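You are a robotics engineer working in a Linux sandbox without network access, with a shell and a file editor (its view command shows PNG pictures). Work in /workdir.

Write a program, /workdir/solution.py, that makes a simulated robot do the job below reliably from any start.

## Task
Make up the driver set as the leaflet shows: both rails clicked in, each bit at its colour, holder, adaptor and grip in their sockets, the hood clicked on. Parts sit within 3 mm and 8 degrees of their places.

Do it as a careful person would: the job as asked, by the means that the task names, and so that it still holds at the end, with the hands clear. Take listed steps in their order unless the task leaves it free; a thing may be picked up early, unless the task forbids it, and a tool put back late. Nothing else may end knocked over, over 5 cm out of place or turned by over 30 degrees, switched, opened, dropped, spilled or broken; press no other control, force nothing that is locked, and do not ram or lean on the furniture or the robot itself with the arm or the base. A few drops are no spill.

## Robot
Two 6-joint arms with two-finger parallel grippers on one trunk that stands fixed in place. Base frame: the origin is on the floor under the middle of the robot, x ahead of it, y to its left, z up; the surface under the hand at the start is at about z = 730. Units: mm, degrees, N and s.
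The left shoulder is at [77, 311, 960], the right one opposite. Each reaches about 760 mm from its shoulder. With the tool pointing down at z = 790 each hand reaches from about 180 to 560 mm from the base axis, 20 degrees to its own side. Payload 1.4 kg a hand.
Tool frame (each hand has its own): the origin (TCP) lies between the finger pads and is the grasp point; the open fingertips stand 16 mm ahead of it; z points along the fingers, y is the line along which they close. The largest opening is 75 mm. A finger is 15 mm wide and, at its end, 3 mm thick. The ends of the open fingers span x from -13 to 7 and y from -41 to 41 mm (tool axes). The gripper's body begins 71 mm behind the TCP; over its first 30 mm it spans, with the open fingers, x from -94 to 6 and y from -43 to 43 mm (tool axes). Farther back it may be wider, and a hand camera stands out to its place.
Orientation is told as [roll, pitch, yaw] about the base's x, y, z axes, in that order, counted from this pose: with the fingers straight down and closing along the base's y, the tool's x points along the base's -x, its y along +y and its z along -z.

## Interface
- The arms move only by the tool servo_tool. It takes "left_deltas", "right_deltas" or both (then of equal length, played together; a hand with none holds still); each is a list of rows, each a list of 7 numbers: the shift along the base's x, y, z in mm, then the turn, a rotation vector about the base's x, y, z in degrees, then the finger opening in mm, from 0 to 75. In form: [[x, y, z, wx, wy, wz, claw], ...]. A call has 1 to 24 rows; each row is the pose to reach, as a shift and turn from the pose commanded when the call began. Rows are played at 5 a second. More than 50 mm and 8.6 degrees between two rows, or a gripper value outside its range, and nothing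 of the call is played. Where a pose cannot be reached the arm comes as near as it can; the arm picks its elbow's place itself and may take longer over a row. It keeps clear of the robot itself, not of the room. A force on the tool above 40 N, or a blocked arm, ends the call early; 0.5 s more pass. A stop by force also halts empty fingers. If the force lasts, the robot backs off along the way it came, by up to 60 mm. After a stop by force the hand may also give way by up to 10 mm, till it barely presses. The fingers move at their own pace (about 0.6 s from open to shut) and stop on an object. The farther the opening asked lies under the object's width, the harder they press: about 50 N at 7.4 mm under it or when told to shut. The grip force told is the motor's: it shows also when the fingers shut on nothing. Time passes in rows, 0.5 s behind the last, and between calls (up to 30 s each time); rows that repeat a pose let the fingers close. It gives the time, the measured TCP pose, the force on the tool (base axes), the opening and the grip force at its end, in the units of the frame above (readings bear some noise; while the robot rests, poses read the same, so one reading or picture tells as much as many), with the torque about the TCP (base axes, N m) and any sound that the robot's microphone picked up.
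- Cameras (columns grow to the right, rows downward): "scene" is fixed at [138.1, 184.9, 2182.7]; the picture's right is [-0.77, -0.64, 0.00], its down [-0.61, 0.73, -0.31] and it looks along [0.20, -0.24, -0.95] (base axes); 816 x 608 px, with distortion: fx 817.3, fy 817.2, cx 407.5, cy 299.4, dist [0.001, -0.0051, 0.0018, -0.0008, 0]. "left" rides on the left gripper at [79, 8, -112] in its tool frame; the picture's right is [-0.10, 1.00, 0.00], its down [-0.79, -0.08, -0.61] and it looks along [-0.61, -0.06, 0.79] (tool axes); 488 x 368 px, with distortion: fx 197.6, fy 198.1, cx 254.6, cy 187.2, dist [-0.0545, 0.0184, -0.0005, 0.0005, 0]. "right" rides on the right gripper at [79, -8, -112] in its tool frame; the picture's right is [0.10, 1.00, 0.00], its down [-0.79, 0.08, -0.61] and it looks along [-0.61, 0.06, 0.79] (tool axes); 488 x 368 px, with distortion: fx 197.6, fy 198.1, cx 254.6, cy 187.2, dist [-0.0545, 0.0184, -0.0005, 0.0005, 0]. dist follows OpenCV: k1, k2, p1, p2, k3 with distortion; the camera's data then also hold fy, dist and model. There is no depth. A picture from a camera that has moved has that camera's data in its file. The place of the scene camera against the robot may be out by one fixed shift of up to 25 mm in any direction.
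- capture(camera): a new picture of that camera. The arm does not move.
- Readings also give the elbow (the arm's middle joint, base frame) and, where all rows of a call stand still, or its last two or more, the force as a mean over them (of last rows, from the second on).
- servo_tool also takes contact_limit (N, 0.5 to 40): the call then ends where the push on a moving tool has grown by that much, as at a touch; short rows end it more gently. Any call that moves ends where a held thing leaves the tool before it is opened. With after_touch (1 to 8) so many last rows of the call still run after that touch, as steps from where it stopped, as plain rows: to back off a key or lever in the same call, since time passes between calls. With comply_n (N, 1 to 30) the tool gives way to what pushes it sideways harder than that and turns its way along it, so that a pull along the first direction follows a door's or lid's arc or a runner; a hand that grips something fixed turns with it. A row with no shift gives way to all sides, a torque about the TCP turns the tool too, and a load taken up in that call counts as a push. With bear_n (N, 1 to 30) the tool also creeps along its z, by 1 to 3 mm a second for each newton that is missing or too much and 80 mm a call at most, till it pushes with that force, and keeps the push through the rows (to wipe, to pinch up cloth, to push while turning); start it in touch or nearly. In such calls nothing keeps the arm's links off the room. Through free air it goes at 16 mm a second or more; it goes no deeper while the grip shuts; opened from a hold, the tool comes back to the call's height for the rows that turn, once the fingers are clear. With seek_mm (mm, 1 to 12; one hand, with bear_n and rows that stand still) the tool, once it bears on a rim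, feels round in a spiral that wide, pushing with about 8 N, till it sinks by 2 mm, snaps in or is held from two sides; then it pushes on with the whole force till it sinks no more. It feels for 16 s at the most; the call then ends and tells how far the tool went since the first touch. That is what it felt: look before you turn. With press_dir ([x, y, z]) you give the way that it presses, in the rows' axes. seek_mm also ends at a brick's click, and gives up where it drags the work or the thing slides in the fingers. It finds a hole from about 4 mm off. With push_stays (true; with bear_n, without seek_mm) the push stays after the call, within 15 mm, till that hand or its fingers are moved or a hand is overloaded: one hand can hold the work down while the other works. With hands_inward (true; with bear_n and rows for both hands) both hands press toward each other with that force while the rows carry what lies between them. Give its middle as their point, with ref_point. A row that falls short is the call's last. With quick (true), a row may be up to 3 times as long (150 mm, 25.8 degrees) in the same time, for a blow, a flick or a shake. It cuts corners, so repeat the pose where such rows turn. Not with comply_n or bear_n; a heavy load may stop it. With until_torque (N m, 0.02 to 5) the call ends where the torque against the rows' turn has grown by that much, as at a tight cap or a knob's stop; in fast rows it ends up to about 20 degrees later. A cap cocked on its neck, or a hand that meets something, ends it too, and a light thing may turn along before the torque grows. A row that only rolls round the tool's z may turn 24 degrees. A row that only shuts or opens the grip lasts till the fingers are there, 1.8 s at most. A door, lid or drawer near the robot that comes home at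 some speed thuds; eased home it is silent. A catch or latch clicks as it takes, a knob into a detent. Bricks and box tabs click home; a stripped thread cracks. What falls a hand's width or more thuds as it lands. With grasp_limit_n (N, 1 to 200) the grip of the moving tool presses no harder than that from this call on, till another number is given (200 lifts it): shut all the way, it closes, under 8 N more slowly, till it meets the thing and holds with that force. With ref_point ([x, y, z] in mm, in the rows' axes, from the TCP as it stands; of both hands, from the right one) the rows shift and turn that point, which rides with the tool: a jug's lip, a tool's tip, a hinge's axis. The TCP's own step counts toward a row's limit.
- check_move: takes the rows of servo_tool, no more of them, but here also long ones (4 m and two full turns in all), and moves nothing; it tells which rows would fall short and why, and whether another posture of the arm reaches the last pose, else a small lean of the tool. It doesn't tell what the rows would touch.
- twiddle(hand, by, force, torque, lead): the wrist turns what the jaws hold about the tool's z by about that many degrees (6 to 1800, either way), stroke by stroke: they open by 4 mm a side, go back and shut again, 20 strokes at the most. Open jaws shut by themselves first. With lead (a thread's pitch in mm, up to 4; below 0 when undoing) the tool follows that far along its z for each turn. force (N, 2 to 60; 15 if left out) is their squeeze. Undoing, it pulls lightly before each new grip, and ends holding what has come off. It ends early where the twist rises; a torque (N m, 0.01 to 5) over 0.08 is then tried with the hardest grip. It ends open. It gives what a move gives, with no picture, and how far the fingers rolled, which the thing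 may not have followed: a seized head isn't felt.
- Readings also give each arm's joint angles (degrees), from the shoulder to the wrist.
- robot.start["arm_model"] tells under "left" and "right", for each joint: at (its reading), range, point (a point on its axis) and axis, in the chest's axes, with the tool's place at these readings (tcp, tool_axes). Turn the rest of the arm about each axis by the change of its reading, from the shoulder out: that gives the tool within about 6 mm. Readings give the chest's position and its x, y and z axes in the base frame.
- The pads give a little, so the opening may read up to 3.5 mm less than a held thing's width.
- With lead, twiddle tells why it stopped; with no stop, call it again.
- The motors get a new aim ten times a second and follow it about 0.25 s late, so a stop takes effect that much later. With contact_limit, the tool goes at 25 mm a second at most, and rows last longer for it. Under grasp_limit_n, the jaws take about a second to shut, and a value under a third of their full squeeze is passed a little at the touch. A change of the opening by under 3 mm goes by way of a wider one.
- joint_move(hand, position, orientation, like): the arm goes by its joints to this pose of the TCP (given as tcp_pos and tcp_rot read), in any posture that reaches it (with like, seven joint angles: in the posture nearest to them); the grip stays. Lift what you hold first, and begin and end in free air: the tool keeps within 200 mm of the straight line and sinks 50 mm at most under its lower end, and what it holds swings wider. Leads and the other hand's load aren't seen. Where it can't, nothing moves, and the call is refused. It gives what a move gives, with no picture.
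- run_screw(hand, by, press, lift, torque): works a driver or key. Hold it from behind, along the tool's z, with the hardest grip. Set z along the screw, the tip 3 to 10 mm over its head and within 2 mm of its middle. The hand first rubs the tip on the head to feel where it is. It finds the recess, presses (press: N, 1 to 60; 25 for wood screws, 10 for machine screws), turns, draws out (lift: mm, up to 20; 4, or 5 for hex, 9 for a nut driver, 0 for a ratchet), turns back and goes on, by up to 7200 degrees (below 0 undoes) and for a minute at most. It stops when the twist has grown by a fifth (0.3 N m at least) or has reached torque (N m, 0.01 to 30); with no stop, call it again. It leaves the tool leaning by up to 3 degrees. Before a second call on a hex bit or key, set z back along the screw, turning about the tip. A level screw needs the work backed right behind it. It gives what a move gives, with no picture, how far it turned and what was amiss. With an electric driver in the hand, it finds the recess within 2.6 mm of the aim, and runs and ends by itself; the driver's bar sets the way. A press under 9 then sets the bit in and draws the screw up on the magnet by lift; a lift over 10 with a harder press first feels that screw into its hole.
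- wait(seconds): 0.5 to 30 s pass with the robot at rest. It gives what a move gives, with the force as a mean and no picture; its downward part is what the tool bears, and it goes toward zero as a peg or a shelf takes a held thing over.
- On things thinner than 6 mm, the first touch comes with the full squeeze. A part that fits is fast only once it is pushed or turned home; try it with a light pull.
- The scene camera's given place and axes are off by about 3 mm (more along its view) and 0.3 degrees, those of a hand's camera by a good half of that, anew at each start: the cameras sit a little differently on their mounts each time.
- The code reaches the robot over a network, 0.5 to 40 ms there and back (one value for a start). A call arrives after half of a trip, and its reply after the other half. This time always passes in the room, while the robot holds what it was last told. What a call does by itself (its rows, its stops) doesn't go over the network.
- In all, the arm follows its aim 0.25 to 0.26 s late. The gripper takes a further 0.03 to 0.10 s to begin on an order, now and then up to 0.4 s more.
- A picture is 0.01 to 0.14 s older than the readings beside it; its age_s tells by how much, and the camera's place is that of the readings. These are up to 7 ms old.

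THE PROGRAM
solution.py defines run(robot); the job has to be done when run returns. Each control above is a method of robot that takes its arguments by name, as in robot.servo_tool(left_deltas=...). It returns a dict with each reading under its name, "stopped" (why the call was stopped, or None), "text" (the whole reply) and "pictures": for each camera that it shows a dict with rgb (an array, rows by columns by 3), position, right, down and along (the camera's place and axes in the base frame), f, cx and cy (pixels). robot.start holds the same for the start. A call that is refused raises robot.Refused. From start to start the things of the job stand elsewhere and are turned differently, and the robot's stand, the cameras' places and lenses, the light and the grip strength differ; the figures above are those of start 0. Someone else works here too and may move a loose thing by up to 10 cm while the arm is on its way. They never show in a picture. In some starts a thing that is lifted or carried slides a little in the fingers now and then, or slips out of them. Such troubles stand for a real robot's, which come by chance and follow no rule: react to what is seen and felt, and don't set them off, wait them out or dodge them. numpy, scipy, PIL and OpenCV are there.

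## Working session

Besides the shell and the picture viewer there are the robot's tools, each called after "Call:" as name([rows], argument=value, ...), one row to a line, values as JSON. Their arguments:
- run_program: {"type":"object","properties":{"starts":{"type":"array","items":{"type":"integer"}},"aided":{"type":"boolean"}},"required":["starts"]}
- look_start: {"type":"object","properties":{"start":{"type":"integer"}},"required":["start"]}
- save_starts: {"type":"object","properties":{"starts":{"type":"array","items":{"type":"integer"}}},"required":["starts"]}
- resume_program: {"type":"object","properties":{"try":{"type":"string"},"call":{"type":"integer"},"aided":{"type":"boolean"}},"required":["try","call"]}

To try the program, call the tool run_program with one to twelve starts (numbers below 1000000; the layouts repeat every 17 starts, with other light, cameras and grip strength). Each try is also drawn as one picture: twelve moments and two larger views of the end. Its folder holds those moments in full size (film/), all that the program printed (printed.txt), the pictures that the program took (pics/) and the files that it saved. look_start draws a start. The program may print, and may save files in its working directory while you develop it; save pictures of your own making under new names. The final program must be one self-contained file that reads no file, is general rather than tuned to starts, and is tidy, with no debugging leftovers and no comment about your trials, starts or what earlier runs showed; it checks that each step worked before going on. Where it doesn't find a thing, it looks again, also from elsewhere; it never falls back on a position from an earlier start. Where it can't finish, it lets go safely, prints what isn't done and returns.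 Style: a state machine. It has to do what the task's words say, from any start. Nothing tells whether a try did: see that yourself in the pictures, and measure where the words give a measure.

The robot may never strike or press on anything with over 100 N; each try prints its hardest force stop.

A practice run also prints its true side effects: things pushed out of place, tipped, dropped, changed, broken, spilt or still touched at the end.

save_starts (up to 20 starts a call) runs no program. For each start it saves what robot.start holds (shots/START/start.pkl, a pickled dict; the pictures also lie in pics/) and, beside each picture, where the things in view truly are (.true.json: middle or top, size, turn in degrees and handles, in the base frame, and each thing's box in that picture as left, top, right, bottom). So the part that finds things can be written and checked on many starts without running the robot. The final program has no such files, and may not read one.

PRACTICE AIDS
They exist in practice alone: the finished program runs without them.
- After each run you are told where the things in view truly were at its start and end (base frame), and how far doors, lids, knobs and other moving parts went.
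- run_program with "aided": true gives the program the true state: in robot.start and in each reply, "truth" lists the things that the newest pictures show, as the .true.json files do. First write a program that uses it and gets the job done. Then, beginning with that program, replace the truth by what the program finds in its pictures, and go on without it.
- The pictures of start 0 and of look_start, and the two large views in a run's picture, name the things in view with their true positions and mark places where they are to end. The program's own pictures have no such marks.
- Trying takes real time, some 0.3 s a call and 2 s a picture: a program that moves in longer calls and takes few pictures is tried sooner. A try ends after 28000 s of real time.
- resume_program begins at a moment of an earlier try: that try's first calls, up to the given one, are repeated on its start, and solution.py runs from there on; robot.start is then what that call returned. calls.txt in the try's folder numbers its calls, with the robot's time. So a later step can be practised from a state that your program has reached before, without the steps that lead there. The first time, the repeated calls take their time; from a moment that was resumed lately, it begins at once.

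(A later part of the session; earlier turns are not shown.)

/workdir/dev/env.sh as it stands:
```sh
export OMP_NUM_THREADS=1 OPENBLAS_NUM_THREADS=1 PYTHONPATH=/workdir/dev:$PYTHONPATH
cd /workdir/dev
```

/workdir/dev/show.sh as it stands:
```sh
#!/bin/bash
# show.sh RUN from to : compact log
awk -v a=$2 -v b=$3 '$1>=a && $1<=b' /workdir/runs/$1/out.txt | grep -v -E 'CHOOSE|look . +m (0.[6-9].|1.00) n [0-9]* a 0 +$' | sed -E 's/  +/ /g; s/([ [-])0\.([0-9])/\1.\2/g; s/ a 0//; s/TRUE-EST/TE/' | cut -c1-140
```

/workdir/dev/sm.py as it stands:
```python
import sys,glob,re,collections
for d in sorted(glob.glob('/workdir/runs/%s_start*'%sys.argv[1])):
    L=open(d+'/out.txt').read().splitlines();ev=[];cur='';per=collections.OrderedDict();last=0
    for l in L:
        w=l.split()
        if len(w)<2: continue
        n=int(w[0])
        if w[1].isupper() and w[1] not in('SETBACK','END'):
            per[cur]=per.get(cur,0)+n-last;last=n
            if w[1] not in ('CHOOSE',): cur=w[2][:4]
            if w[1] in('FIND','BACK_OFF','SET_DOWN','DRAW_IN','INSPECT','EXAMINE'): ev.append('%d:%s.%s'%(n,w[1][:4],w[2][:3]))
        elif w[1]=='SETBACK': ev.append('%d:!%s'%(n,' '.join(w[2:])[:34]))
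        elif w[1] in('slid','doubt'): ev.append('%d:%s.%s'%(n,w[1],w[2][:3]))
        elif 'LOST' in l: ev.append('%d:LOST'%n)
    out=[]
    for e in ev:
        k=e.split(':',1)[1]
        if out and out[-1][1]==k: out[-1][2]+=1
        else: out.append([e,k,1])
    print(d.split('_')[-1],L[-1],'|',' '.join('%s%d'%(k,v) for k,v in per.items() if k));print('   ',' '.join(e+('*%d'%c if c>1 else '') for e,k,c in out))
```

Call:
run_program(starts=[146,147,148,149,150,151,152,153,154,155,156,157], aided=true)

```text
start 146: the program ran to its end; ended at 720 s after 474 calls; force stops 0; side effects: none; picture: runs/039_start146/film.png
truly, at the start (base frame, mm): red collar bit middle [510.0, 230.0, 765.0], turned -90.0 degrees; orange collar bit middle [450.0, 190.0, 765.0], turned -90.0 degrees; yellow collar bit middle [510.0, 150.0, 765.0], turned -90.0 degrees; green collar bit middle [450.0, 270.0, 765.0], turned -90.0 degrees; blue collar bit middle [450.0, 150.0, 765.0], turned -90.0 degrees; purple collar bit middle [510.0, 190.0, 765.0], turned -90.0 degrees; pink collar bit middle [450.0, 230.0, 765.0], turned -90.0 degrees; white collar bit middle [510.0, 270.0, 765.0], turned -90.0 degrees; silver bit holder middle [435.0, -265.0, 767.0], turned -90.0 degrees; gold socket adaptor middle [414.0, -212.0, 762.0], turned 146.0 degrees; stubby grip middle [485.0, -425.0, 765.0], turned 3.0 degrees; bit rail middle [638.0, 40.0, 747.0], turned 0.0 degrees; bit rail middle [619.0, -193.0, 747.0], turned 94.0 degrees; clear hood middle [596.0, -338.0, 770.0], turned 2.0 degrees; blue plug middle [458.0, 672.0, 736.0], turned -90.0 degrees
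truly, at the end (base frame, mm): red collar bit middle [476.0, 50.0, 773.0], turned -90.0 degrees; orange collar bit middle [477.0, 29.0, 773.0], turned 150.0 degrees; yellow collar bit middle [477.0, 6.0, 773.0], turned -89.0 degrees; green collar bit middle [477.0, -16.0, 773.0], turned -151.0 degrees; blue collar bit middle [477.0, -44.0, 773.0], turned -91.0 degrees; purple collar bit middle [477.0, -66.0, 773.0], turned 149.0 degrees; pink collar bit middle [477.0, -88.0, 773.0], turned 150.0 degrees; white collar bit middle [477.0, -110.0, 773.0], turned -150.0 degrees; silver bit holder middle [452.0, 30.0, 773.0], turned -31.0 degrees; gold socket adaptor middle [453.0, -30.0, 768.0], turned -148.0 degrees; stubby grip middle [453.0, -90.0, 771.0], turned -26.0 degrees; bit rail middle [476.0, 17.0, 753.0], turned -90.0 degrees; bit rail middle [477.0, -77.0, 753.0], turned 90.0 degrees; clear hood middle [465.0, -30.0, 776.0], turned 90.0 degrees
The set is made up.

start 147: the program ran to its end; ended at 759 s after 510 calls; force stops 0; side effects: none; picture: runs/039_start147/film.png
truly, at the start (base frame, mm): red collar bit middle [510.0, 280.0, 765.0], turned -90.0 degrees; orange collar bit middle [450.0, 240.0, 765.0], turned -90.0 degrees; yellow collar bit middle [510.0, 200.0, 765.0], turned -90.0 degrees; green collar bit middle [450.0, 320.0, 765.0], turned -90.0 degrees; blue collar bit middle [450.0, 200.0, 765.0], turned -90.0 degrees; purple collar bit middle [510.0, 240.0, 765.0], turned -90.0 degrees; pink collar bit middle [450.0, 280.0, 765.0], turned -90.0 degrees; white collar bit middle [510.0, 320.0, 765.0], turned -90.0 degrees; silver bit holder middle [435.0, -215.0, 767.0], turned -90.0 degrees; gold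 socket adaptor middle [391.0, -97.0, 762.0], turned 104.0 degrees; stubby grip middle [389.0, -304.0, 765.0], turned -168.0 degrees; bit rail middle [572.0, 124.0, 747.0], turned -132.0 degrees; bit rail middle [593.0, -62.0, 747.0], turned -22.0 degrees; clear hood middle [556.0, -258.0, 770.0], turned -49.0 degrees; blue plug middle [458.0, 722.0, 736.0], turned -90.0 degrees
truly, at the end (base frame, mm): red collar bit middle [476.0, 99.0, 773.0], turned 89.0 degrees; orange collar bit middle [477.0, 77.0, 773.0], turned 90.0 degrees; yellow collar bit middle [477.0, 55.0, 773.0], turned 150.0 degrees; green collar bit middle [477.0, 33.0, 773.0], turned 150.0 degrees; blue collar bit middle [476.0, 5.0, 773.0], turned -91.0 degrees; purple collar bit middle [476.0, -17.0, 773.0], turned 149.0 degrees; pink collar bit middle [476.0, -39.0, 773.0], turned -92.0 degrees; white collar bit middle [476.0, -61.0, 773.0], turned 149.0 degrees; silver bit holder middle [452.0, 79.0, 773.0], turned -28.0 degrees; gold socket adaptor middle [452.0, 19.0, 768.0], turned 89.0 degrees; stubby grip middle [453.0, -41.0, 771.0], turned -100.0 degrees; bit rail middle [476.0, 66.0, 753.0], turned -90.0 degrees; bit rail middle [476.0, -28.0, 753.0], turned 90.0 degrees; clear hood middle [464.0, 19.0, 776.0], turned 90.0 degrees; blue plug middle [458.0, 722.0, 736.0], turned -90.0 degrees
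The set is made up.

start 148: the program ran to its end; ended at 890 s after 565 calls; force stops 0; side effects: none; picture: runs/039_start148/film.png
truly, at the start (base frame, mm): red collar bit middle [560.0, 280.0, 765.0], turned -90.0 degrees; orange collar bit middle [500.0, 240.0, 765.0], turned -90.0 degrees; yellow collar bit middle [560.0, 200.0, 765.0], turned -90.0 degrees; green collar bit middle [500.0, 320.0, 765.0], turned -90.0 degrees; blue collar bit middle [500.0, 200.0, 765.0], turned -90.0 degrees; purple collar bit middle [560.0, 240.0, 765.0], turned -90.0 degrees; pink collar bit middle [500.0, 280.0, 765.0], turned -90.0 degrees; white collar bit middle [560.0, 320.0, 765.0], turned -90.0 degrees; silver bit holder middle [485.0, -215.0, 767.0], turned -90.0 degrees; gold socket adaptor middle [463.0, -152.0, 762.0], turned 39.0 degrees; stubby grip middle [535.0, -356.0, 765.0], turned -14.0 degrees; bit rail middle [689.0, 104.0, 747.0], turned -113.0 degrees; bit rail middle [686.0, -68.0, 747.0], turned 32.0 degrees; clear hood middle [637.0, -237.0, 770.0], turned 179.0 degrees; blue plug middle [508.0, 722.0, 736.0], turned -90.0 degrees
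truly, at the end (base frame, mm): red collar bit middle [527.0, 99.0, 773.0], turned 150.0 degrees; orange collar bit middle [527.0, 77.0, 773.0], turned -90.0 degrees; yellow collar bit middle [527.0, 55.0, 773.0], turned -90.0 degrees; green collar bit middle [527.0, 33.0, 773.0], turned -153.0 degrees; blue collar bit middle [527.0, 5.0, 773.0], turned -30.0 degrees; purple collar bit middle [527.0, -17.0, 773.0], turned 151.0 degrees; pink collar bit middle [526.0, -39.0, 773.0], turned -90.0 degrees; white collar bit middle [526.0, -61.0, 773.0], turned -151.0 degrees; silver bit holder middle [503.0, 79.0, 773.0], turned -150.0 degrees; gold socket adaptor middle [503.0, 19.0, 768.0], turned 150.0 degrees; stubby grip middle [503.0, -41.0, 771.0], turned -106.0 degrees; bit rail middle [526.0, -28.0, 753.0], turned 90.0 degrees; bit rail middle [527.0, 66.0, 753.0], turned 90.0 degrees; clear hood middle [515.0, 19.0, 776.0], turned -90.0 degrees; blue plug middle [508.0, 722.0, 736.0], turned -90.0 degrees
The set is made up.

start 149: the program ran to its end; ended at 810 s after 510 calls; force stops 0; side effects: none; picture: runs/039_start149/film.png
truly, at the start (base frame, mm): red collar bit middle [510.0, 180.0, 765.0], turned -90.0 degrees; orange collar bit middle [450.0, 140.0, 765.0], turned -90.0 degrees; yellow collar bit middle [510.0, 100.0, 765.0], turned -90.0 degrees; green collar bit middle [450.0, 220.0, 765.0], turned -90.0 degrees; blue collar bit middle [450.0, 100.0, 765.0], turned -90.0 degrees; purple collar bit middle [510.0, 140.0, 765.0], turned -90.0 degrees; pink collar bit middle [450.0, 180.0, 765.0], turned -90.0 degrees; white collar bit middle [510.0, 220.0, 765.0], turned -90.0 degrees; silver bit holder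 middle [435.0, -315.0, 767.0], turned -90.0 degrees; gold socket adaptor middle [472.0, -270.0, 762.0], turned 19.0 degrees; stubby grip middle [348.0, -383.0, 755.0], turned 115.0 degrees; bit rail middle [578.0, 41.0, 747.0], turned -84.0 degrees; bit rail middle [589.0, -127.0, 747.0], turned -54.0 degrees; clear hood middle [542.0, -310.0, 770.0], turned 80.0 degrees; driver case middle [470.0, -80.0, 749.0], turned -90.0 degrees; driver set board middle [510.0, -80.0, 742.0], turned -90.0 degrees
truly, at the end (base frame, mm): red collar bit middle [476.0, -1.0, 773.0], turned -30.0 degrees; orange collar bit middle [476.0, -23.0, 773.0], turned -152.0 degrees; yellow collar bit middle [476.0, -45.0, 773.0], turned 150.0 degrees; green collar bit middle [476.0, -67.0, 773.0], turned -150.0 degrees; blue collar bit middle [476.0, -95.0, 773.0], turned -89.0 degrees; purple collar bit middle [476.0, -117.0, 773.0], turned -30.0 degrees; pink collar bit middle [476.0, -139.0, 773.0], turned -90.0 degrees; white collar bit middle [476.0, -161.0, 773.0], turned -150.0 degrees; silver bit holder middle [452.0, -21.0, 773.0], turned 152.0 degrees; gold socket adaptor middle [452.0, -81.0, 768.0], turned 91.0 degrees; stubby grip middle [452.0, -141.0, 771.0], turned -156.0 degrees; bit rail middle [476.0, -34.0, 753.0], turned -90.0 degrees; bit rail middle [476.0, -128.0, 753.0], turned -90.0 degrees; clear hood middle [464.0, -81.0, 776.0], turned 90.0 degrees; driver case middle [469.0, -81.0, 749.0], turned -90.0 degrees
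The set is made up.

start 150: the program ran to its end; ended at 1857 s after 1235 calls; force stops 0; side effects: none; picture: runs/039_start150/film.png
truly, at the start (base frame, mm): red collar bit middle [560.0, 130.0, 765.0], turned -90.0 degrees; orange collar bit middle [500.0, 90.0, 765.0], turned -90.0 degrees; yellow collar bit middle [560.0, 50.0, 765.0], turned -90.0 degrees; green collar bit middle [500.0, 170.0, 765.0], turned -90.0 degrees; blue collar bit middle [500.0, 50.0, 765.0], turned -90.0 degrees; purple collar bit middle [560.0, 90.0, 765.0], turned -90.0 degrees; pink collar bit middle [500.0, 130.0, 765.0], turned -90.0 degrees; white collar bit middle [560.0, 170.0, 765.0], turned -90.0 degrees; silver bit holder middle [485.0, -365.0, 767.0], turned -90.0 degrees; gold socket adaptor middle [469.0, -262.0, 762.0], turned -38.0 degrees; stubby grip middle [478.0, -485.0, 765.0], turned -172.0 degrees; bit rail middle [728.0, -113.0, 738.0], turned -99.0 degrees; bit rail middle [591.0, -157.0, 747.0], turned -91.0 degrees; clear hood middle [609.0, -332.0, 770.0], turned -14.0 degrees; blue plug middle [508.0, 572.0, 736.0], turned -90.0 degrees; slip printer middle [675.0, 640.0, 794.0], turned -90.0 degrees
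truly, at the end (base frame, mm): red collar bit middle [526.0, -49.0, 773.0], turned -150.0 degrees; orange collar bit middle [526.0, -72.0, 773.0], turned -29.0 degrees; yellow collar bit middle [526.0, -94.0, 773.0], turned -30.0 degrees; green collar bit middle [527.0, -116.0, 773.0], turned -91.0 degrees; blue collar bit middle [527.0, -144.0, 773.0], turned 149.0 degrees; purple collar bit middle [526.0, -166.0, 773.0], turned -89.0 degrees; pink collar bit middle [527.0, -188.0, 773.0], turned -32.0 degrees; white collar bit middle [526.0, -210.0, 773.0], turned 88.0 degrees; silver bit holder middle [502.0, -70.0, 773.0], turned -31.0 degrees; gold socket adaptor middle [503.0, -130.0, 768.0], turned -29.0 degrees; stubby grip middle [503.0, -190.0, 771.0], turned -104.0 degrees; bit rail middle [526.0, -83.0, 753.0], turned -90.0 degrees; bit rail middle [526.0, -177.0, 753.0], turned -90.0 degrees; clear hood middle [514.0, -130.0, 776.0], turned 90.0 degrees; blue plug middle [508.0, 572.0, 736.0], turned -90.0 degrees; driver case middle [519.0, -130.0, 749.0], turned -90.0 degrees
The set is made up.

start 151: the program ran to its end; ended at 1320 s after 712 calls; force stops 0; side effects: none; picture: runs/039_start151/film.png
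truly, at the start (base frame, mm): red collar bit middle [510.0, 130.0, 765.0], turned -90.0 degrees; orange collar bit middle [450.0, 90.0, 765.0], turned -90.0 degrees; yellow collar bit middle [510.0, 50.0, 765.0], turned -90.0 degrees; green collar bit middle [450.0, 170.0, 765.0], turned -90.0 degrees; blue collar bit middle [450.0, 50.0, 765.0], turned -90.0 degrees; purple collar bit middle [510.0, 90.0, 765.0], turned -90.0 degrees; pink collar bit middle [450.0, 130.0, 765.0], turned -90.0 degrees; white collar bit middle [510.0, 170.0, 765.0], turned -90.0 degrees; silver bit holder middle [435.0, -365.0, 767.0], turned -90.0 degrees; gold socket adaptor middle [477.0, -288.0, 762.0], turned -147.0 degrees; stubby grip middle [390.0, -457.0, 765.0], turned 102.0 degrees; bit rail middle [643.0, -64.0, 747.0], turned -132.0 degrees; bit rail middle [663.0, -157.0, 743.0], turned 104.0 degrees; clear hood middle [596.0, -366.0, 770.0], turned 66.0 degrees; blue plug middle [458.0, 572.0, 736.0], turned -90.0 degrees; slip printer middle [625.0, 640.0, 794.0], turned -90.0 degrees
truly, at the end (base frame, mm): red collar bit middle [476.0, -51.0, 773.0], turned -32.0 degrees; orange collar bit middle [476.0, -73.0, 773.0], turned -89.0 degrees; yellow collar bit middle [476.0, -95.0, 773.0], turned -29.0 degrees; green collar bit middle [477.0, -117.0, 773.0], turned -29.0 degrees; blue collar bit middle [476.0, -145.0, 773.0], turned -29.0 degrees; purple collar bit middle [477.0, -167.0, 773.0], turned -29.0 degrees; pink collar bit middle [477.0, -189.0, 773.0], turned -28.0 degrees; white collar bit middle [477.0, -211.0, 773.0], turned -30.0 degrees; silver bit holder middle [452.0, -71.0, 773.0], turned -29.0 degrees; gold socket adaptor middle [453.0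, -131.0, 768.0], turned 150.0 degrees; stubby grip middle [454.0, -191.0, 771.0], turned 171.0 degrees; bit rail middle [477.0, -178.0, 753.0], turned -90.0 degrees; bit rail middle [477.0, -84.0, 753.0], turned -90.0 degrees; clear hood middle [465.0, -131.0, 776.0], turned 90.0 degrees; blue plug middle [458.0, 572.0, 736.0], turned -90.0 degrees; driver case middle [470.0, -131.0, 749.0], turned -90.0 degrees
The set is made up.

start 152: the program ran to its end; ended at 702 s after 464 calls; force stops 0; side effects: none; picture: runs/039_start152/film.png
truly, at the start (base frame, mm): red collar bit middle [510.0, 280.0, 765.0], turned -90.0 degrees; orange collar bit middle [450.0, 240.0, 765.0], turned -90.0 degrees; yellow collar bit middle [510.0, 200.0, 765.0], turned -90.0 degrees; green collar bit middle [450.0, 320.0, 765.0], turned -90.0 degrees; blue collar bit middle [450.0, 200.0, 765.0], turned -90.0 degrees; purple collar bit middle [510.0, 240.0, 765.0], turned -90.0 degrees; pink collar bit middle [450.0, 280.0, 765.0], turned -90.0 degrees; white collar bit middle [510.0, 320.0, 765.0], turned -90.0 degrees; silver bit holder middle [435.0, -215.0, 767.0], turned -90.0 degrees; gold socket adaptor middle [405.0, -183.0, 762.0], turned 144.0 degrees; stubby grip middle [480.0, -302.0, 765.0], turned -69.0 degrees; bit rail middle [630.0, 47.0, 747.0], turned -61.0 degrees; bit rail middle [585.0, -111.0, 747.0], turned 129.0 degrees; clear hood middle [590.0, -268.0, 770.0], turned 84.0 degrees; driver case middle [470.0, 20.0, 749.0], turned -90.0 degrees; driver set board middle [510.0, 20.0, 742.0], turned -90.0 degrees
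truly, at the end (base frame, mm): red collar bit middle [476.0, 99.0, 773.0], turned 90.0 degrees; orange collar bit middle [476.0, 77.0, 773.0], turned 89.0 degrees; yellow collar bit middle [476.0, 55.0, 773.0], turned 150.0 degrees; green collar bit middle [476.0, 33.0, 773.0], turned -90.0 degrees; blue collar bit middle [476.0, 5.0, 773.0], turned -151.0 degrees; purple collar bit middle [476.0, -17.0, 773.0], turned 148.0 degrees; pink collar bit middle [476.0, -39.0, 773.0], turned -92.0 degrees; white collar bit middle [476.0, -61.0, 773.0], turned 148.0 degrees; silver bit holder middle [452.0, 79.0, 773.0], turned -30.0 degrees; gold socket adaptor middle [452.0, 19.0, 768.0], turned 90.0 degrees; stubby grip middle [453.0, -41.0, 771.0], turned 1.0 degrees; bit rail middle [476.0, 66.0, 753.0], turned -90.0 degrees; bit rail middle [476.0, -28.0, 753.0], turned -90.0 degrees; clear hood middle [464.0, 19.0, 776.0], turned 90.0 degrees; blue plug middle [458.0, 722.0, 736.0], turned -90.0 degrees
The set is made up.

start 153: the program ran to its end; ended at 906 s after 614 calls; force stops 0; side effects: none; picture: runs/039_start153/film.png
truly, at the start (base frame, mm): red collar bit middle [560.0, 130.0, 765.0], turned -90.0 degrees; orange collar bit middle [500.0, 90.0, 765.0], turned -90.0 degrees; yellow collar bit middle [560.0, 50.0, 765.0], turned -90.0 degrees; green collar bit middle [500.0, 170.0, 765.0], turned -90.0 degrees; blue collar bit middle [500.0, 50.0, 765.0], turned -90.0 degrees; purple collar bit middle [560.0, 90.0, 765.0], turned -90.0 degrees; pink collar bit middle [500.0, 130.0, 765.0], turned -90.0 degrees; white collar bit middle [560.0, 170.0, 765.0], turned -90.0 degrees; silver bit holder middle [485.0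, -365.0, 767.0], turned -90.0 degrees; gold socket adaptor middle [499.0, -265.0, 762.0], turned 141.0 degrees; stubby grip middle [502.0, -405.0, 765.0], turned -43.0 degrees; bit rail middle [679.0, -61.0, 747.0], turned 165.0 degrees; bit rail middle [694.0, -204.0, 747.0], turned 148.0 degrees; clear hood middle [657.0, -386.0, 770.0], turned -97.0 degrees; driver case middle [520.0, -130.0, 749.0], turned -90.0 degrees; driver set board middle [560.0, -130.0, 742.0], turned -90.0 degrees
truly, at the end (base frame, mm): red collar bit middle [526.0, -51.0, 773.0], turned -149.0 degrees; orange collar bit middle [526.0, -73.0, 773.0], turned -30.0 degrees; yellow collar bit middle [526.0, -95.0, 773.0], turned -30.0 degrees; green collar bit middle [526.0, -117.0, 773.0], turned -149.0 degrees; blue collar bit middle [526.0, -145.0, 773.0], turned -90.0 degrees; purple collar bit middle [526.0, -167.0, 773.0], turned -30.0 degrees; pink collar bit middle [526.0, -189.0, 773.0], turned -30.0 degrees; white collar bit middle [526.0, -211.0, 773.0], turned 30.0 degrees; silver bit holder middle [502.0, -71.0, 773.0], turned -90.0 degrees; gold socket adaptor middle [502.0, -131.0, 768.0], turned -149.0 degrees; stubby grip middle [503.0, -191.0, 771.0], turned 50.0 degrees; bit rail middle [526.0, -84.0, 753.0], turned -90.0 degrees; bit rail middle [526.0, -178.0, 753.0], turned -90.0 degrees; clear hood middle [514.0, -131.0, 776.0], turned 90.0 degrees; blue plug middle [508.0, 572.0, 736.0], turned -90.0 degrees; driver case middle [519.0, -131.0, 749.0], turned -90.0 degrees
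The set is made up.

start 154: the program ran to its end; ended at 808 s after 535 calls; force stops 0; side effects: none; picture: runs/039_start154/film.png
truly, at the start (base frame, mm): red collar bit middle [510.0, 180.0, 765.0], turned -90.0 degrees; orange collar bit middle [450.0, 140.0, 765.0], turned -90.0 degrees; yellow collar bit middle [510.0, 100.0, 765.0], turned -90.0 degrees; green collar bit middle [450.0, 220.0, 765.0], turned -90.0 degrees; blue collar bit middle [450.0, 100.0, 765.0], turned -90.0 degrees; purple collar bit middle [510.0, 140.0, 765.0], turned -90.0 degrees; pink collar bit middle [450.0, 180.0, 765.0], turned -90.0 degrees; white collar bit middle [510.0, 220.0, 765.0], turned -90.0 degrees; silver bit holder middle [435.0, -315.0, 767.0], turned -90.0 degrees; gold socket adaptor middle [356.0, -278.0, 752.0], turned -84.0 degrees; stubby grip middle [412.0, -364.0, 765.0], turned 132.0 degrees; bit rail middle [645.0, -58.0, 747.0], turned 115.0 degrees; bit rail middle [594.0, -197.0, 747.0], turned 99.0 degrees; clear hood middle [530.0, -335.0, 770.0], turned -90.0 degrees; driver case middle [470.0, -80.0, 749.0], turned -90.0 degrees; driver set board middle [510.0, -80.0, 742.0], turned -90.0 degrees
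truly, at the end (base frame, mm): red collar bit middle [476.0, 0.0, 773.0], turned -30.0 degrees; orange collar bit middle [476.0, -22.0, 773.0], turned -91.0 degrees; yellow collar bit middle [476.0, -44.0, 773.0], turned -90.0 degrees; green collar bit middle [476.0, -66.0, 773.0], turned -151.0 degrees; blue collar bit middle [476.0, -94.0, 773.0], turned -30.0 degrees; purple collar bit middle [476.0, -116.0, 773.0], turned -90.0 degrees; pink collar bit middle [476.0, -138.0, 773.0], turned -90.0 degrees; white collar bit middle [476.0, -160.0, 773.0], turned -150.0 degrees; silver bit holder middle [452.0, -20.0, 773.0], turned 150.0 degrees; gold socket adaptor middle [452.0, -80.0, 768.0], turned -28.0 degrees; stubby grip middle [452.0, -140.0, 771.0], turned -158.0 degrees; bit rail middle [476.0, -33.0, 753.0], turned 90.0 degrees; bit rail middle [476.0, -127.0, 753.0], turned 90.0 degrees; clear hood middle [464.0, -80.0, 776.0], turned 90.0 degrees; blue plug middle [458.0, 622.0, 736.0], turned -90.0 degrees; driver case middle [469.0, -80.0, 749.0], turned -90.0 degrees
The set is made up.

start 155: the program ran to its end; ended at 862 s after 618 calls; force stops 0; side effects: none; picture: runs/039_start155/film.png
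truly, at the start (base frame, mm): red collar bit middle [560.0, 230.0, 765.0], turned -90.0 degrees; orange collar bit middle [500.0, 190.0, 765.0], turned -90.0 degrees; yellow collar bit middle [560.0, 150.0, 765.0], turned -90.0 degrees; green collar bit middle [500.0, 270.0, 765.0], turned -90.0 degrees; blue collar bit middle [500.0, 150.0, 765.0], turned -90.0 degrees; purple collar bit middle [560.0, 190.0, 765.0], turned -90.0 degrees; pink collar bit middle [500.0, 230.0, 765.0], turned -90.0 degrees; white collar bit middle [560.0, 270.0, 765.0], turned -90.0 degrees; silver bit holder middle [485.0, -265.0, 767.0], turned -90.0 degrees; gold socket adaptor middle [411.0, -137.0, 752.0], turned 133.0 degrees; stubby grip middle [401.0, -331.0, 755.0], turned -176.0 degrees; bit rail middle [663.0, 7.0, 747.0], turned -8.0 degrees; bit rail middle [622.0, -50.0, 747.0], turned -19.0 degrees; clear hood middle [561.0, -298.0, 770.0], turned -73.0 degrees; blue plug middle [508.0, 672.0, 736.0], turned -90.0 degrees
truly, at the end (base frame, mm): red collar bit middle [526.0, 50.0, 773.0], turned -91.0 degrees; orange collar bit middle [526.0, 28.0, 773.0], turned -88.0 degrees; yellow collar bit middle [526.0, 6.0, 773.0], turned -90.0 degrees; green collar bit middle [527.0, -16.0, 773.0], turned -89.0 degrees; blue collar bit middle [526.0, -44.0, 773.0], turned -150.0 degrees; purple collar bit middle [526.0, -66.0, 773.0], turned -30.0 degrees; pink collar bit middle [526.0, -88.0, 773.0], turned -150.0 degrees; white collar bit middle [526.0, -110.0, 773.0], turned -150.0 degrees; silver bit holder middle [502.0, 30.0, 773.0], turned -147.0 degrees; gold socket adaptor middle [502.0, -30.0, 768.0], turned 90.0 degrees; stubby grip middle [503.0, -90.0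, 771.0], turned -108.0 degrees; bit rail middle [526.0, -77.0, 753.0], turned -90.0 degrees; bit rail middle [526.0, 17.0, 753.0], turned 90.0 degrees; clear hood middle [514.0, -30.0, 776.0], turned 90.0 degrees; blue plug middle [508.0, 672.0, 736.0], turned -90.0 degrees
The set is made up.

start 156: the program ran to its end; ended at 746 s after 523 calls; force stops 0; side effects: none; picture: runs/039_start156/film.png
truly, at the start (base frame, mm): red collar bit middle [510.0, 130.0, 765.0], turned -90.0 degrees; orange collar bit middle [450.0, 90.0, 765.0], turned -90.0 degrees; yellow collar bit middle [510.0, 50.0, 765.0], turned -90.0 degrees; green collar bit middle [450.0, 170.0, 765.0], turned -90.0 degrees; blue collar bit middle [450.0, 50.0, 765.0], turned -90.0 degrees; purple collar bit middle [510.0, 90.0, 765.0], turned -90.0 degrees; pink collar bit middle [450.0, 130.0, 765.0], turned -90.0 degrees; white collar bit middle [510.0, 170.0, 765.0], turned -90.0 degrees; silver bit holder middle [435.0, -365.0, 767.0], turned -90.0 degrees; gold socket adaptor middle [400.0, -343.0, 762.0], turned 88.0 degrees; stubby grip middle [394.0, -467.0, 765.0], turned 48.0 degrees; bit rail middle [573.0, -48.0, 747.0], turned -105.0 degrees; bit rail middle [627.0, -194.0, 747.0], turned -168.0 degrees; clear hood middle [578.0, -400.0, 770.0], turned 150.0 degrees; driver case middle [470.0, -130.0, 749.0], turned -90.0 degrees; blue plug middle [458.0, 572.0, 736.0], turned -90.0 degrees
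truly, at the end (base frame, mm): red collar bit middle [476.0, -50.0, 773.0], turned -30.0 degrees; orange collar bit middle [476.0, -72.0, 773.0], turned -88.0 degrees; yellow collar bit middle [476.0, -95.0, 773.0], turned -28.0 degrees; green collar bit middle [477.0, -116.0, 773.0], turned -29.0 degrees; blue collar bit middle [477.0, -144.0, 773.0], turned -30.0 degrees; purple collar bit middle [477.0, -166.0, 773.0], turned -88.0 degrees; pink collar bit middle [477.0, -189.0, 773.0], turned -30.0 degrees; white collar bit middle [477.0, -210.0, 773.0], turned -150.0 degrees; silver bit holder middle [453.0, -70.0, 773.0], turned -150.0 degrees; gold socket adaptor middle [453.0, -131.0, 768.0], turned -149.0 degrees; stubby grip middle [454.0, -191.0, 771.0], turned 156.0 degrees; bit rail middle [477.0, -177.0, 753.0], turned -90.0 degrees; bit rail middle [476.0, -83.0, 753.0], turned -90.0 degrees; clear hood middle [465.0, -130.0, 776.0], turned -89.0 degrees; blue plug middle [458.0, 572.0, 736.0], turned -90.0 degrees; driver case middle [470.0, -130.0, 749.0], turned -90.0 degrees
The set is made up.

start 157: the program ran to its end; ended at 831 s after 556 calls; force stops 0; side effects: none; picture: runs/039_start157/film.png
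truly, at the start (base frame, mm): red collar bit middle [510.0, 180.0, 765.0], turned -90.0 degrees; orange collar bit middle [450.0, 140.0, 765.0], turned -90.0 degrees; yellow collar bit middle [510.0, 100.0, 765.0], turned -90.0 degrees; green collar bit middle [450.0, 220.0, 765.0], turned -90.0 degrees; blue collar bit middle [450.0, 100.0, 765.0], turned -90.0 degrees; purple collar bit middle [510.0, 140.0, 765.0], turned -90.0 degrees; pink collar bit middle [450.0, 180.0, 765.0], turned -90.0 degrees; white collar bit middle [510.0, 220.0, 765.0], turned -90.0 degrees; silver bit holder middle [435.0, -315.0, 767.0], turned -90.0 degrees; gold socket adaptor middle [405.0, -264.0, 762.0], turned -170.0 degrees; stubby grip middle [365.0, -507.0, 740.0], turned 1.0 degrees; bit rail middle [570.0, -20.0, 747.0], turned -90.0 degrees; bit rail middle [639.0, -223.0, 747.0], turned 40.0 degrees; clear hood middle [503.0, -445.0, 770.0], turned 83.0 degrees; driver case middle [470.0, -80.0, 749.0], turned -90.0 degrees; driver set board middle [510.0, -80.0, 742.0], turned -90.0 degrees
truly, at the end (base frame, mm): red collar bit middle [476.0, -1.0, 773.0], turned 148.0 degrees; orange collar bit middle [476.0, -23.0, 773.0], turned -91.0 degrees; yellow collar bit middle [476.0, -45.0, 773.0], turned -88.0 degrees; green collar bit middle [477.0, -67.0, 773.0], turned -89.0 degrees; blue collar bit middle [476.0, -95.0, 773.0], turned -29.0 degrees; purple collar bit middle [476.0, -117.0, 773.0], turned -29.0 degrees; pink collar bit middle [476.0, -139.0, 773.0], turned -31.0 degrees; white collar bit middle [476.0, -161.0, 773.0], turned -30.0 degrees; silver bit holder middle [452.0, -21.0, 773.0], turned 150.0 degrees; gold socket adaptor middle [452.0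, -81.0, 768.0], turned -90.0 degrees; stubby grip middle [452.0, -141.0, 771.0], turned -44.0 degrees; bit rail middle [476.0, -34.0, 753.0], turned -90.0 degrees; bit rail middle [476.0, -128.0, 753.0], turned 90.0 degrees; clear hood middle [464.0, -81.0, 776.0], turned -90.0 degrees; blue plug middle [458.0, 622.0, 736.0], turned -90.0 degrees
The set is made up.
```

```bash
. /workdir/dev/env.sh; python3 sm.py 039 | cut -c1-700; grep " calib " ../runs/039*/out.txt | awk '{printf "%s ", $NF}'
```

```text
start146 474 END cpu 76 real 1161 | None23 grip43 rail75 red27 oran25 yell25 gree24 blue39 purp26 pink32 whit23 hold32 adap43 hood35
    23:FIND.gri 28:doubt.rai*2 64:slid.rai 66:SET_.rai 76:doubt.rai 225:BACK.blu 406:SET_.gri 437:INSP.hoo 448:doubt.hoo
start147 510 END cpu 73 real 1150 | None23 rail94 red36 oran31 yell25 gree25 blue27 purp35 pink29 whit39 hold35 adap44 grip27 hood38
    26:doubt.rai 29:!the jaws are empty 31:FIND.rai 37:doubt.rai*2 80:SET_.rai 91:doubt.rai 341:slid.whi 470:INSP.hoo 480:doubt.hoo
start148 565 END cpu 108 real 1307 | None23 grip52 rail131 red29 oran29 yell25 gree29 blue25 purp32 pink31 whit31 hold33 adap47 hood46
    23:FIND.gri 25:EXAM.rai 28:doubt.rai*4 32:FIND.rai 45:doubt.rai 45:doubt.hoo 75:DRAW.rai 80:doubt.rai*3 103:slid.rai 106:SET_.rai 121:doubt.rai 129:slid.rai 249:slid.gre 398:slid.hol 476:slid.gri 478:SET_.gri 517:INSP.hoo 527:doubt.hoo
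start149 510 END cpu 96 real 1276 | None23 rail99 red27 oran22 yell24 gree30 blue26 purp29 pink23 whit36 hold67 adap41 grip27 hood34
    27:doubt.rai 41:SET_.rai 54:doubt.rai*2 85:!the hand did not get to the part 90:doubt.rai 159:slid.ora 182:slid.yel 214:slid.gre 264:slid.pur 289:slid.pin*2 343:doubt.hol 343:FIND.hol 347:doubt.hol 347:FIND.hol 353:doubt.hol 353:FIND.hol 357:doubt.hol 357:FIND.hol 437:slid.ada 474:INSP.hoo 480:doubt.hoo*2
start150 1235 END cpu 220 real 2700 | None23 rail140 red28 oran32 yell25 gree59 blue192 purp36 pink275 whit281 hold28 adap49 grip30 hood35
    26:doubt.rai 42:slid.rai 44:SET_.rai 55:doubt.rai 64:SET_.rai 76:doubt.rai*2 110:!the jaws are empty 112:FIND.rai 114:doubt.hoo 114:EXAM.rai 116:doubt.rai*2 131:slid.rai 133:SET_.rai 144:doubt.rai 258:doubt.pin 260:SET_.gre 318:slid.blu 333:BACK.blu*8 431:!the part does not go in 436:SET_.blu 535:doubt.hoo 548:slid.pin 559:BACK.pin*8 691:!the part does not go in 696:SET_.pin*3 819:slid.whi 821:SET_.whi*2 857:FIND.whi 872:SET_.whi*2 910:slid.whi 912:SET_.whi*7 1051:BACK.whi 1198:INSP.hoo 1204:doubt.hoo*2
start151 712 END cpu 295 real 1889 | None23 rail285 red41 oran29 yell35 gree24 blue22 purp34 pink29 whit47 hold23 adap46 grip31 hood41
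    23:FIND.rai 94:doubt.rai 94:FIND.rai*2 165:doubt.rai 165:doubt.hoo 168:doubt.rai 175:!the jaws are empty 177:FIND.rai 181:doubt.rai 195:slid.rai 197:SET_.rai 212:doubt.rai 221:SET_.rai 232:doubt.rai 243:SET_.rai 254:doubt.rai*2 361:slid.ora 426:slid.gre 474:slid.pur 549:BACK.whi 648:slid.gri 669:INSP.hoo 677:doubt.hoo
start152 464 END cpu 66 real 1101 | None23 rail86 red26 oran25 yell23 gree23 blue23 purp25 pink42 whit33 hold25 adap50 grip23 hood35
    27:doubt.rai 42:SET_.rai 53:doubt.rai*2 217:slid.blu 241:slid.pur 277:BACK.pin 427:INSP.hoo 437:doubt.hoo
start153 614 END cpu 88 real 1347 | None24 rail106 red33 oran31 yell26 gree27 blue30 purp28 pink24 whit90 hold33 adap45 grip64 hood51
    26:doubt.rai 43:SET_.rai 54:doubt.rai*2 101:slid.rai 101:SET_.rai 112:doubt.rai 342:SET_.whi*2 407:slid.whi 515:BACK.gri*2 561:INSP.hoo 567:DRAW.hoo 569:doubt.hoo 575:LOST 578:doubt.hoo*2
start154 535 END cpu 82 real 1200 | None23 adap55 rail116 red38 oran38 yell29 gree27 blue26 purp35 pink25 whit40 hold26 grip23 hood32
    23:FIND.ada 45:doubt.rai 57:slid.rai 59:SET_.rai 70:doubt.rai*2 122:SET_.rai 132:doubt.rai 245:slid.yel 303:slid.blu 331:slid.pur 501:INSP.hoo 507:doubt.hoo*2
start155 618 END cpu 82 real 1356 | None23 rail110 red52 oran36 yell28 gree28 blue37 purp30 pink30 whit37 hold37 adap48 grip31 hood89
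    25:doubt.rai 59:BACK.rai 84:doubt.rai 100:SET_.rai 114:doubt.rai 144:slid.red 162:BACK.red 290:slid.blu 404:INSP.whi 418:slid.hol 527:INSP.hoo 535:doubt.hoo*2 566:BACK.hoo*2
start156 523 END cpu 72 real 1181 | None23 rail47 red39 oran24 yell39 gree36 blue32 purp58 pink31 whit36 hold30 adap50 grip33 hood43
    25:doubt.rai*2 85:slid.red 219:slid.blu 251:SET_.pur 286:slid.pur 359:INSP.whi 437:slid.ada 478:INSP.hoo 486:doubt.hoo
start157 556 END cpu 90 real 1263 | None23 grip76 hold42 rail60 red28 oran27 yell33 gree33 blue29 purp30 pink41 whit41 adap52 hood39
    23:FIND.gri 46:doubt.hol 48:FIND.hol 52:doubt.rai*2 176:slid.yel 211:slid.gre 304:slid.pin 307:BACK.pin 380:slid.hol 476:SET_.gri 515:INSP.hoo 524:doubt.hoo 533:slid.hoo
0.99 0.81 0.94 0.85 0.93 0.87 0.97 0.83 0.98 0.99 0.98 0.95 0.98 0.78 0.95 0.86 0.98 0.89 0.93 0.93 0.98 0.95 0.95 0.77 
```

```bash
. /workdir/dev/env.sh; ./show.sh 039_start150 252 445 | grep -v -E "trimmed|LINE_UP|SLIP_IN|align" | cut -c1-130
```

```text
256 shut 10.80 [28.0 .00 25.0]
258 look r m .93 n 318 held .38 TE [-.02 .14 1.20] tilt 0/1
258 doubt pink bit 35.70 .29
258 lifted 10.80
258 CARRY green bit right
258 way 7.80 [-136.0 60.0 -10.0] l51 t0 [75.9]
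260 look r m .81 n 784 held .59 TE [.56 -.92 .60] tilt 1/0
260 SET_DOWN green bit right
262 look r m .68 n 558 held .47 TE [.25 -.80 .75] tilt 1/0
265 LET_GO green bit right
270 found green bit [-135.7 59.6 14.8] [.00 .00 1.00] 1.12 .91 False True
270 APPROACH green bit right
270 pick right l29 t0 True [127.8]
272 GRASP green bit right
277 shut 10.30 [17.9 .00 34.6]
279 look r m .76 n 1054 held .36 TE [.99 -1.01 .75] tilt 0/0
279 lifted 10.30
279 CARRY green bit right
279 way .19 seat l30 t0 [56.0]
281 look r m .90 n 562 held .60 TE [.58 .52 -.06] tilt 0/0
283 look r m .91 n 636 held .52 TE [.03 .61 .10] tilt 0/0
285 dip -> [.66 .08 13.4 -.11 .07 -.05]
287 look r m .92 n 674 held .48 TE [.80 .55 -.07] tilt 0/0
287 push 5 2 .00 -> [-.68 -.75 3.2 -.09 -.16 .22] [.30 .30 1.20] 
289 look r m .92 n 690 held .44 TE [.66 .41 .11] tilt 0/0
289 push 3.74 3 .00 -> [-.41 -.53 .08 -.06 -.11 .14] [-3.9 -2.2 4.9] 
289 SQUARE_UP green bit right
293 look r m .87 n 711 held .47 TE [.59 .25 .32] tilt 0/0
293 push 0 0 8 -> [-.05 -.32 .88 -.02 -.32 8.3] [-2.1 -.20 1.30] 
295 look r m .83 n 690 held .44 TE [.26 .41 .26] tilt 0/0
295 push 0 0 8 -> [.16 -.53 .90 .04 -.26 16.2] [-2.5 .90 .90] 
297 look r m .84 n 668 held .35 TE [.18 .78 .30] tilt 0/1
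297 push 0 0 8 -> [.60 -.95 .86 -.03 -.53 24.4] [-8.1 -1.10 .90] 
299 look r m .79 n 728 held .32 TE [-.05 1.22 .01] tilt 0/1
299 push 0 0 8 -> [.86 -1.21 1.17 .02 -.77 32.4] [-9.3 -.70 -.10] 
301 look r m .83 n 660 held .38 TE [.10 1.11 .12] tilt 1/0
301 push 0 0 -8.64 -> [.32 -1.12 .04 .17 .36 23.4] [9.8 1.6 -1.00] 
303 look r m .84 n 697 held .52 TE [.20 .96 .10] tilt 1/0
303 push 0 0 -8.64 -> [.34 -.91 .05 .22 .20 14.3] [9.1 .50 -1.30] 
303 LET_GO green bit right
307 check green bit [2.3 .38 -.27 -.02] 30.90 .90
307 APPROACH blue bit right
307 pick right l30 t0 True [37.1]
309 GRASP blue bit right
316 shut 10.60 [18.3 -.00 35.3]
318 look r m .86 n 668 held .10 TE [3.3 2.6 -8.4] tilt 6/1
318 slid blue bit [3.6 .07 6.0 .09 -.00 -.05] .10 .59 37.00 33.70
318 lifted 10.60
318 CARRY blue bit right
318 way .20 seat l30 t0 [88.2]
321 look r m .80 n 874 held .59 TE [4.1 -.49 -1.5] tilt 5/0
323 look r m .73 n 806 held .60 TE [4.2 -.92 -2.2] tilt 6/0
330 look r m .74 n 812 held .60 TE [3.9 -.86 -1.33] tilt 6/0
331 dip -> [.78 -.18 13.5 -.36 -.18 -.01]
333 look r m .74 n 817 held .60 TE [4.1 -.68 -1.7] tilt 6/0
333 push 5 2 .00 -> [1.11 .32 13.9 -.24 -.40 -.10] [1.30 2.5 9.2] 
333 BACK_OFF blue bit right
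336 look r m .75 n 811 held .59 TE [3.8 -.82 -2.0] tilt 6/1
338 dip -> [.79 .17 13.6 -.52 .01 .91]
340 look r m .75 n 815 held .60 TE [4.1 -.81 -1.6] tilt 6/1
340 push 5 2 .00 -> [1.26 .18 13.8 -.24 -.53 .70] [1.40 2.0 9.0] 
340 BACK_OFF blue bit right
343 look r m .75 n 807 held .61 TE [4.3 -.68 -1.6] tilt 6/1
348 look r m .74 n 804 held .60 TE [4.1 -1.16 -1.38] tilt 6/1
357 dip -> [.84 .52 14.6 -.22 -1.16 -.15]
359 look r m .74 n 804 held .59 TE [4.0 -1.15 -1.8] tilt 6/1
359 push 5 2 .00 -> [.82 .37 14.1 -.07 -1.06 -.32] [-3.0 -.20 4.6] 
359 BACK_OFF blue bit right
361 CARRY blue bit right
361 way .20 seat l30 t0 [86.8]
364 look r m .82 n 859 held .61 TE [4.1 -.85 -1.8] tilt 5/0
366 look r m .74 n 809 held .62 TE [3.8 -.39 -1.7] tilt 5/0
371 look r m .74 n 810 held .59 TE [4.5 -.98 -1.46] tilt 6/0
376 dip -> [.65 -.42 13.8 -.48 .06 .90]
378 look r m .76 n 809 held .62 TE [3.8 -.41 -1.7] tilt 6/0
378 push 5 2 .00 -> [1.07 .24 14.0 -.31 -.28 .78] [.30 1.9 7.8] 
378 BACK_OFF blue bit right
381 look r m .75 n 817 held .59 TE [3.9 -.75 -1.8] tilt 6/1
386 look r m .75 n 797 held .58 TE [3.8 -1.14 -2.0] tilt 5/1
388 dip -> [.88 -.01 14.3 .21 -.46 -.38]
390 look r m .76 n 815 held .61 TE [4.1 -1.14 -1.8] tilt 6/1
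390 push 5 2 .00 -> [1.25 -.02 14.1 .31 -.47 -.47] [-6.9 -3.8 3.5] 
390 BACK_OFF blue bit right
393 look r m .75 n 807 held .59 TE [4.2 -.50 -2.1] tilt 6/1
397 look r m .75 n 826 held .61 TE [3.8 -.99 -1.9] tilt 6/1
400 dip -> [.46 -.04 13.5 -.37 -.02 .39]
402 look r m .74 n 825 held .60 TE [4.1 -.72 -1.6] tilt 6/0
402 push 5 2 .00 -> [.77 .71 13.9 -.21 -.46 .38] [.20 1.10 9.9] 
402 BACK_OFF blue bit right
404 CARRY blue bit right
404 way .20 seat l30 t0 [90.0]
407 look r m .91 n 832 held .70 TE [2.8 2.7 -2.2] tilt 5/0
409 look r m .89 n 883 held .65 TE [3.0 2.9 -2.1] tilt 5/0
414 look r m .90 n 898 held .61 TE [2.7 2.3 -1.20] tilt 5/0
415 dip -> [.73 -.00 13.4 .13 .32 -1.8]
417 look r m .89 n 835 held .63 TE [3.2 2.6 -1.44] tilt 6/1
417 push 5 2 .00 -> [1.12 .37 13.8 .26 -.22 -1.8] [1.5 -.50 8.8] 
417 BACK_OFF blue bit right
420 look r m .90 n 814 held .61 TE [2.9 2.4 -2.0] tilt 5/0
425 look r m .90 n 914 held .63 TE [2.7 2.6 -1.13] tilt 7/2
427 dip -> [.87 -.52 13.5 .73 -1.23 .48]
429 look r m .89 n 915 held .64 TE [2.9 2.1 -1.7] tilt 6/1
429 push 5 2 .00 -> [1.6 .07 14.1 .45 -.86 .42] [-6.4 -2.2 5.2] 
429 BACK_OFF blue bit right
431 SETBACK the part does not go in
431 RECOVER blue bit right
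434 look r m .91 n 817 held .72 TE [3.3 2.8 -1.9] tilt 6/1
434 CARRY blue bit right
434 way 6.28 [-136.0 60.0 -10.0] l30 t0 [66.4]
436 look r m .83 n 781 held .27 TE [2.5 -3.1 -1.28] tilt 5/0
436 SET_DOWN blue bit right
438 look r m .78 n 524 held .43 TE [2.5 -3.4 -1.19] tilt 5/0
439 LET_GO blue bit right
444 found blue bit [-132.9 54.8 14.6] [-.00 .00 1.00] .85 .84 False False
444 APPROACH blue bit right
444 pick right l19 t0 True [118.6]
```

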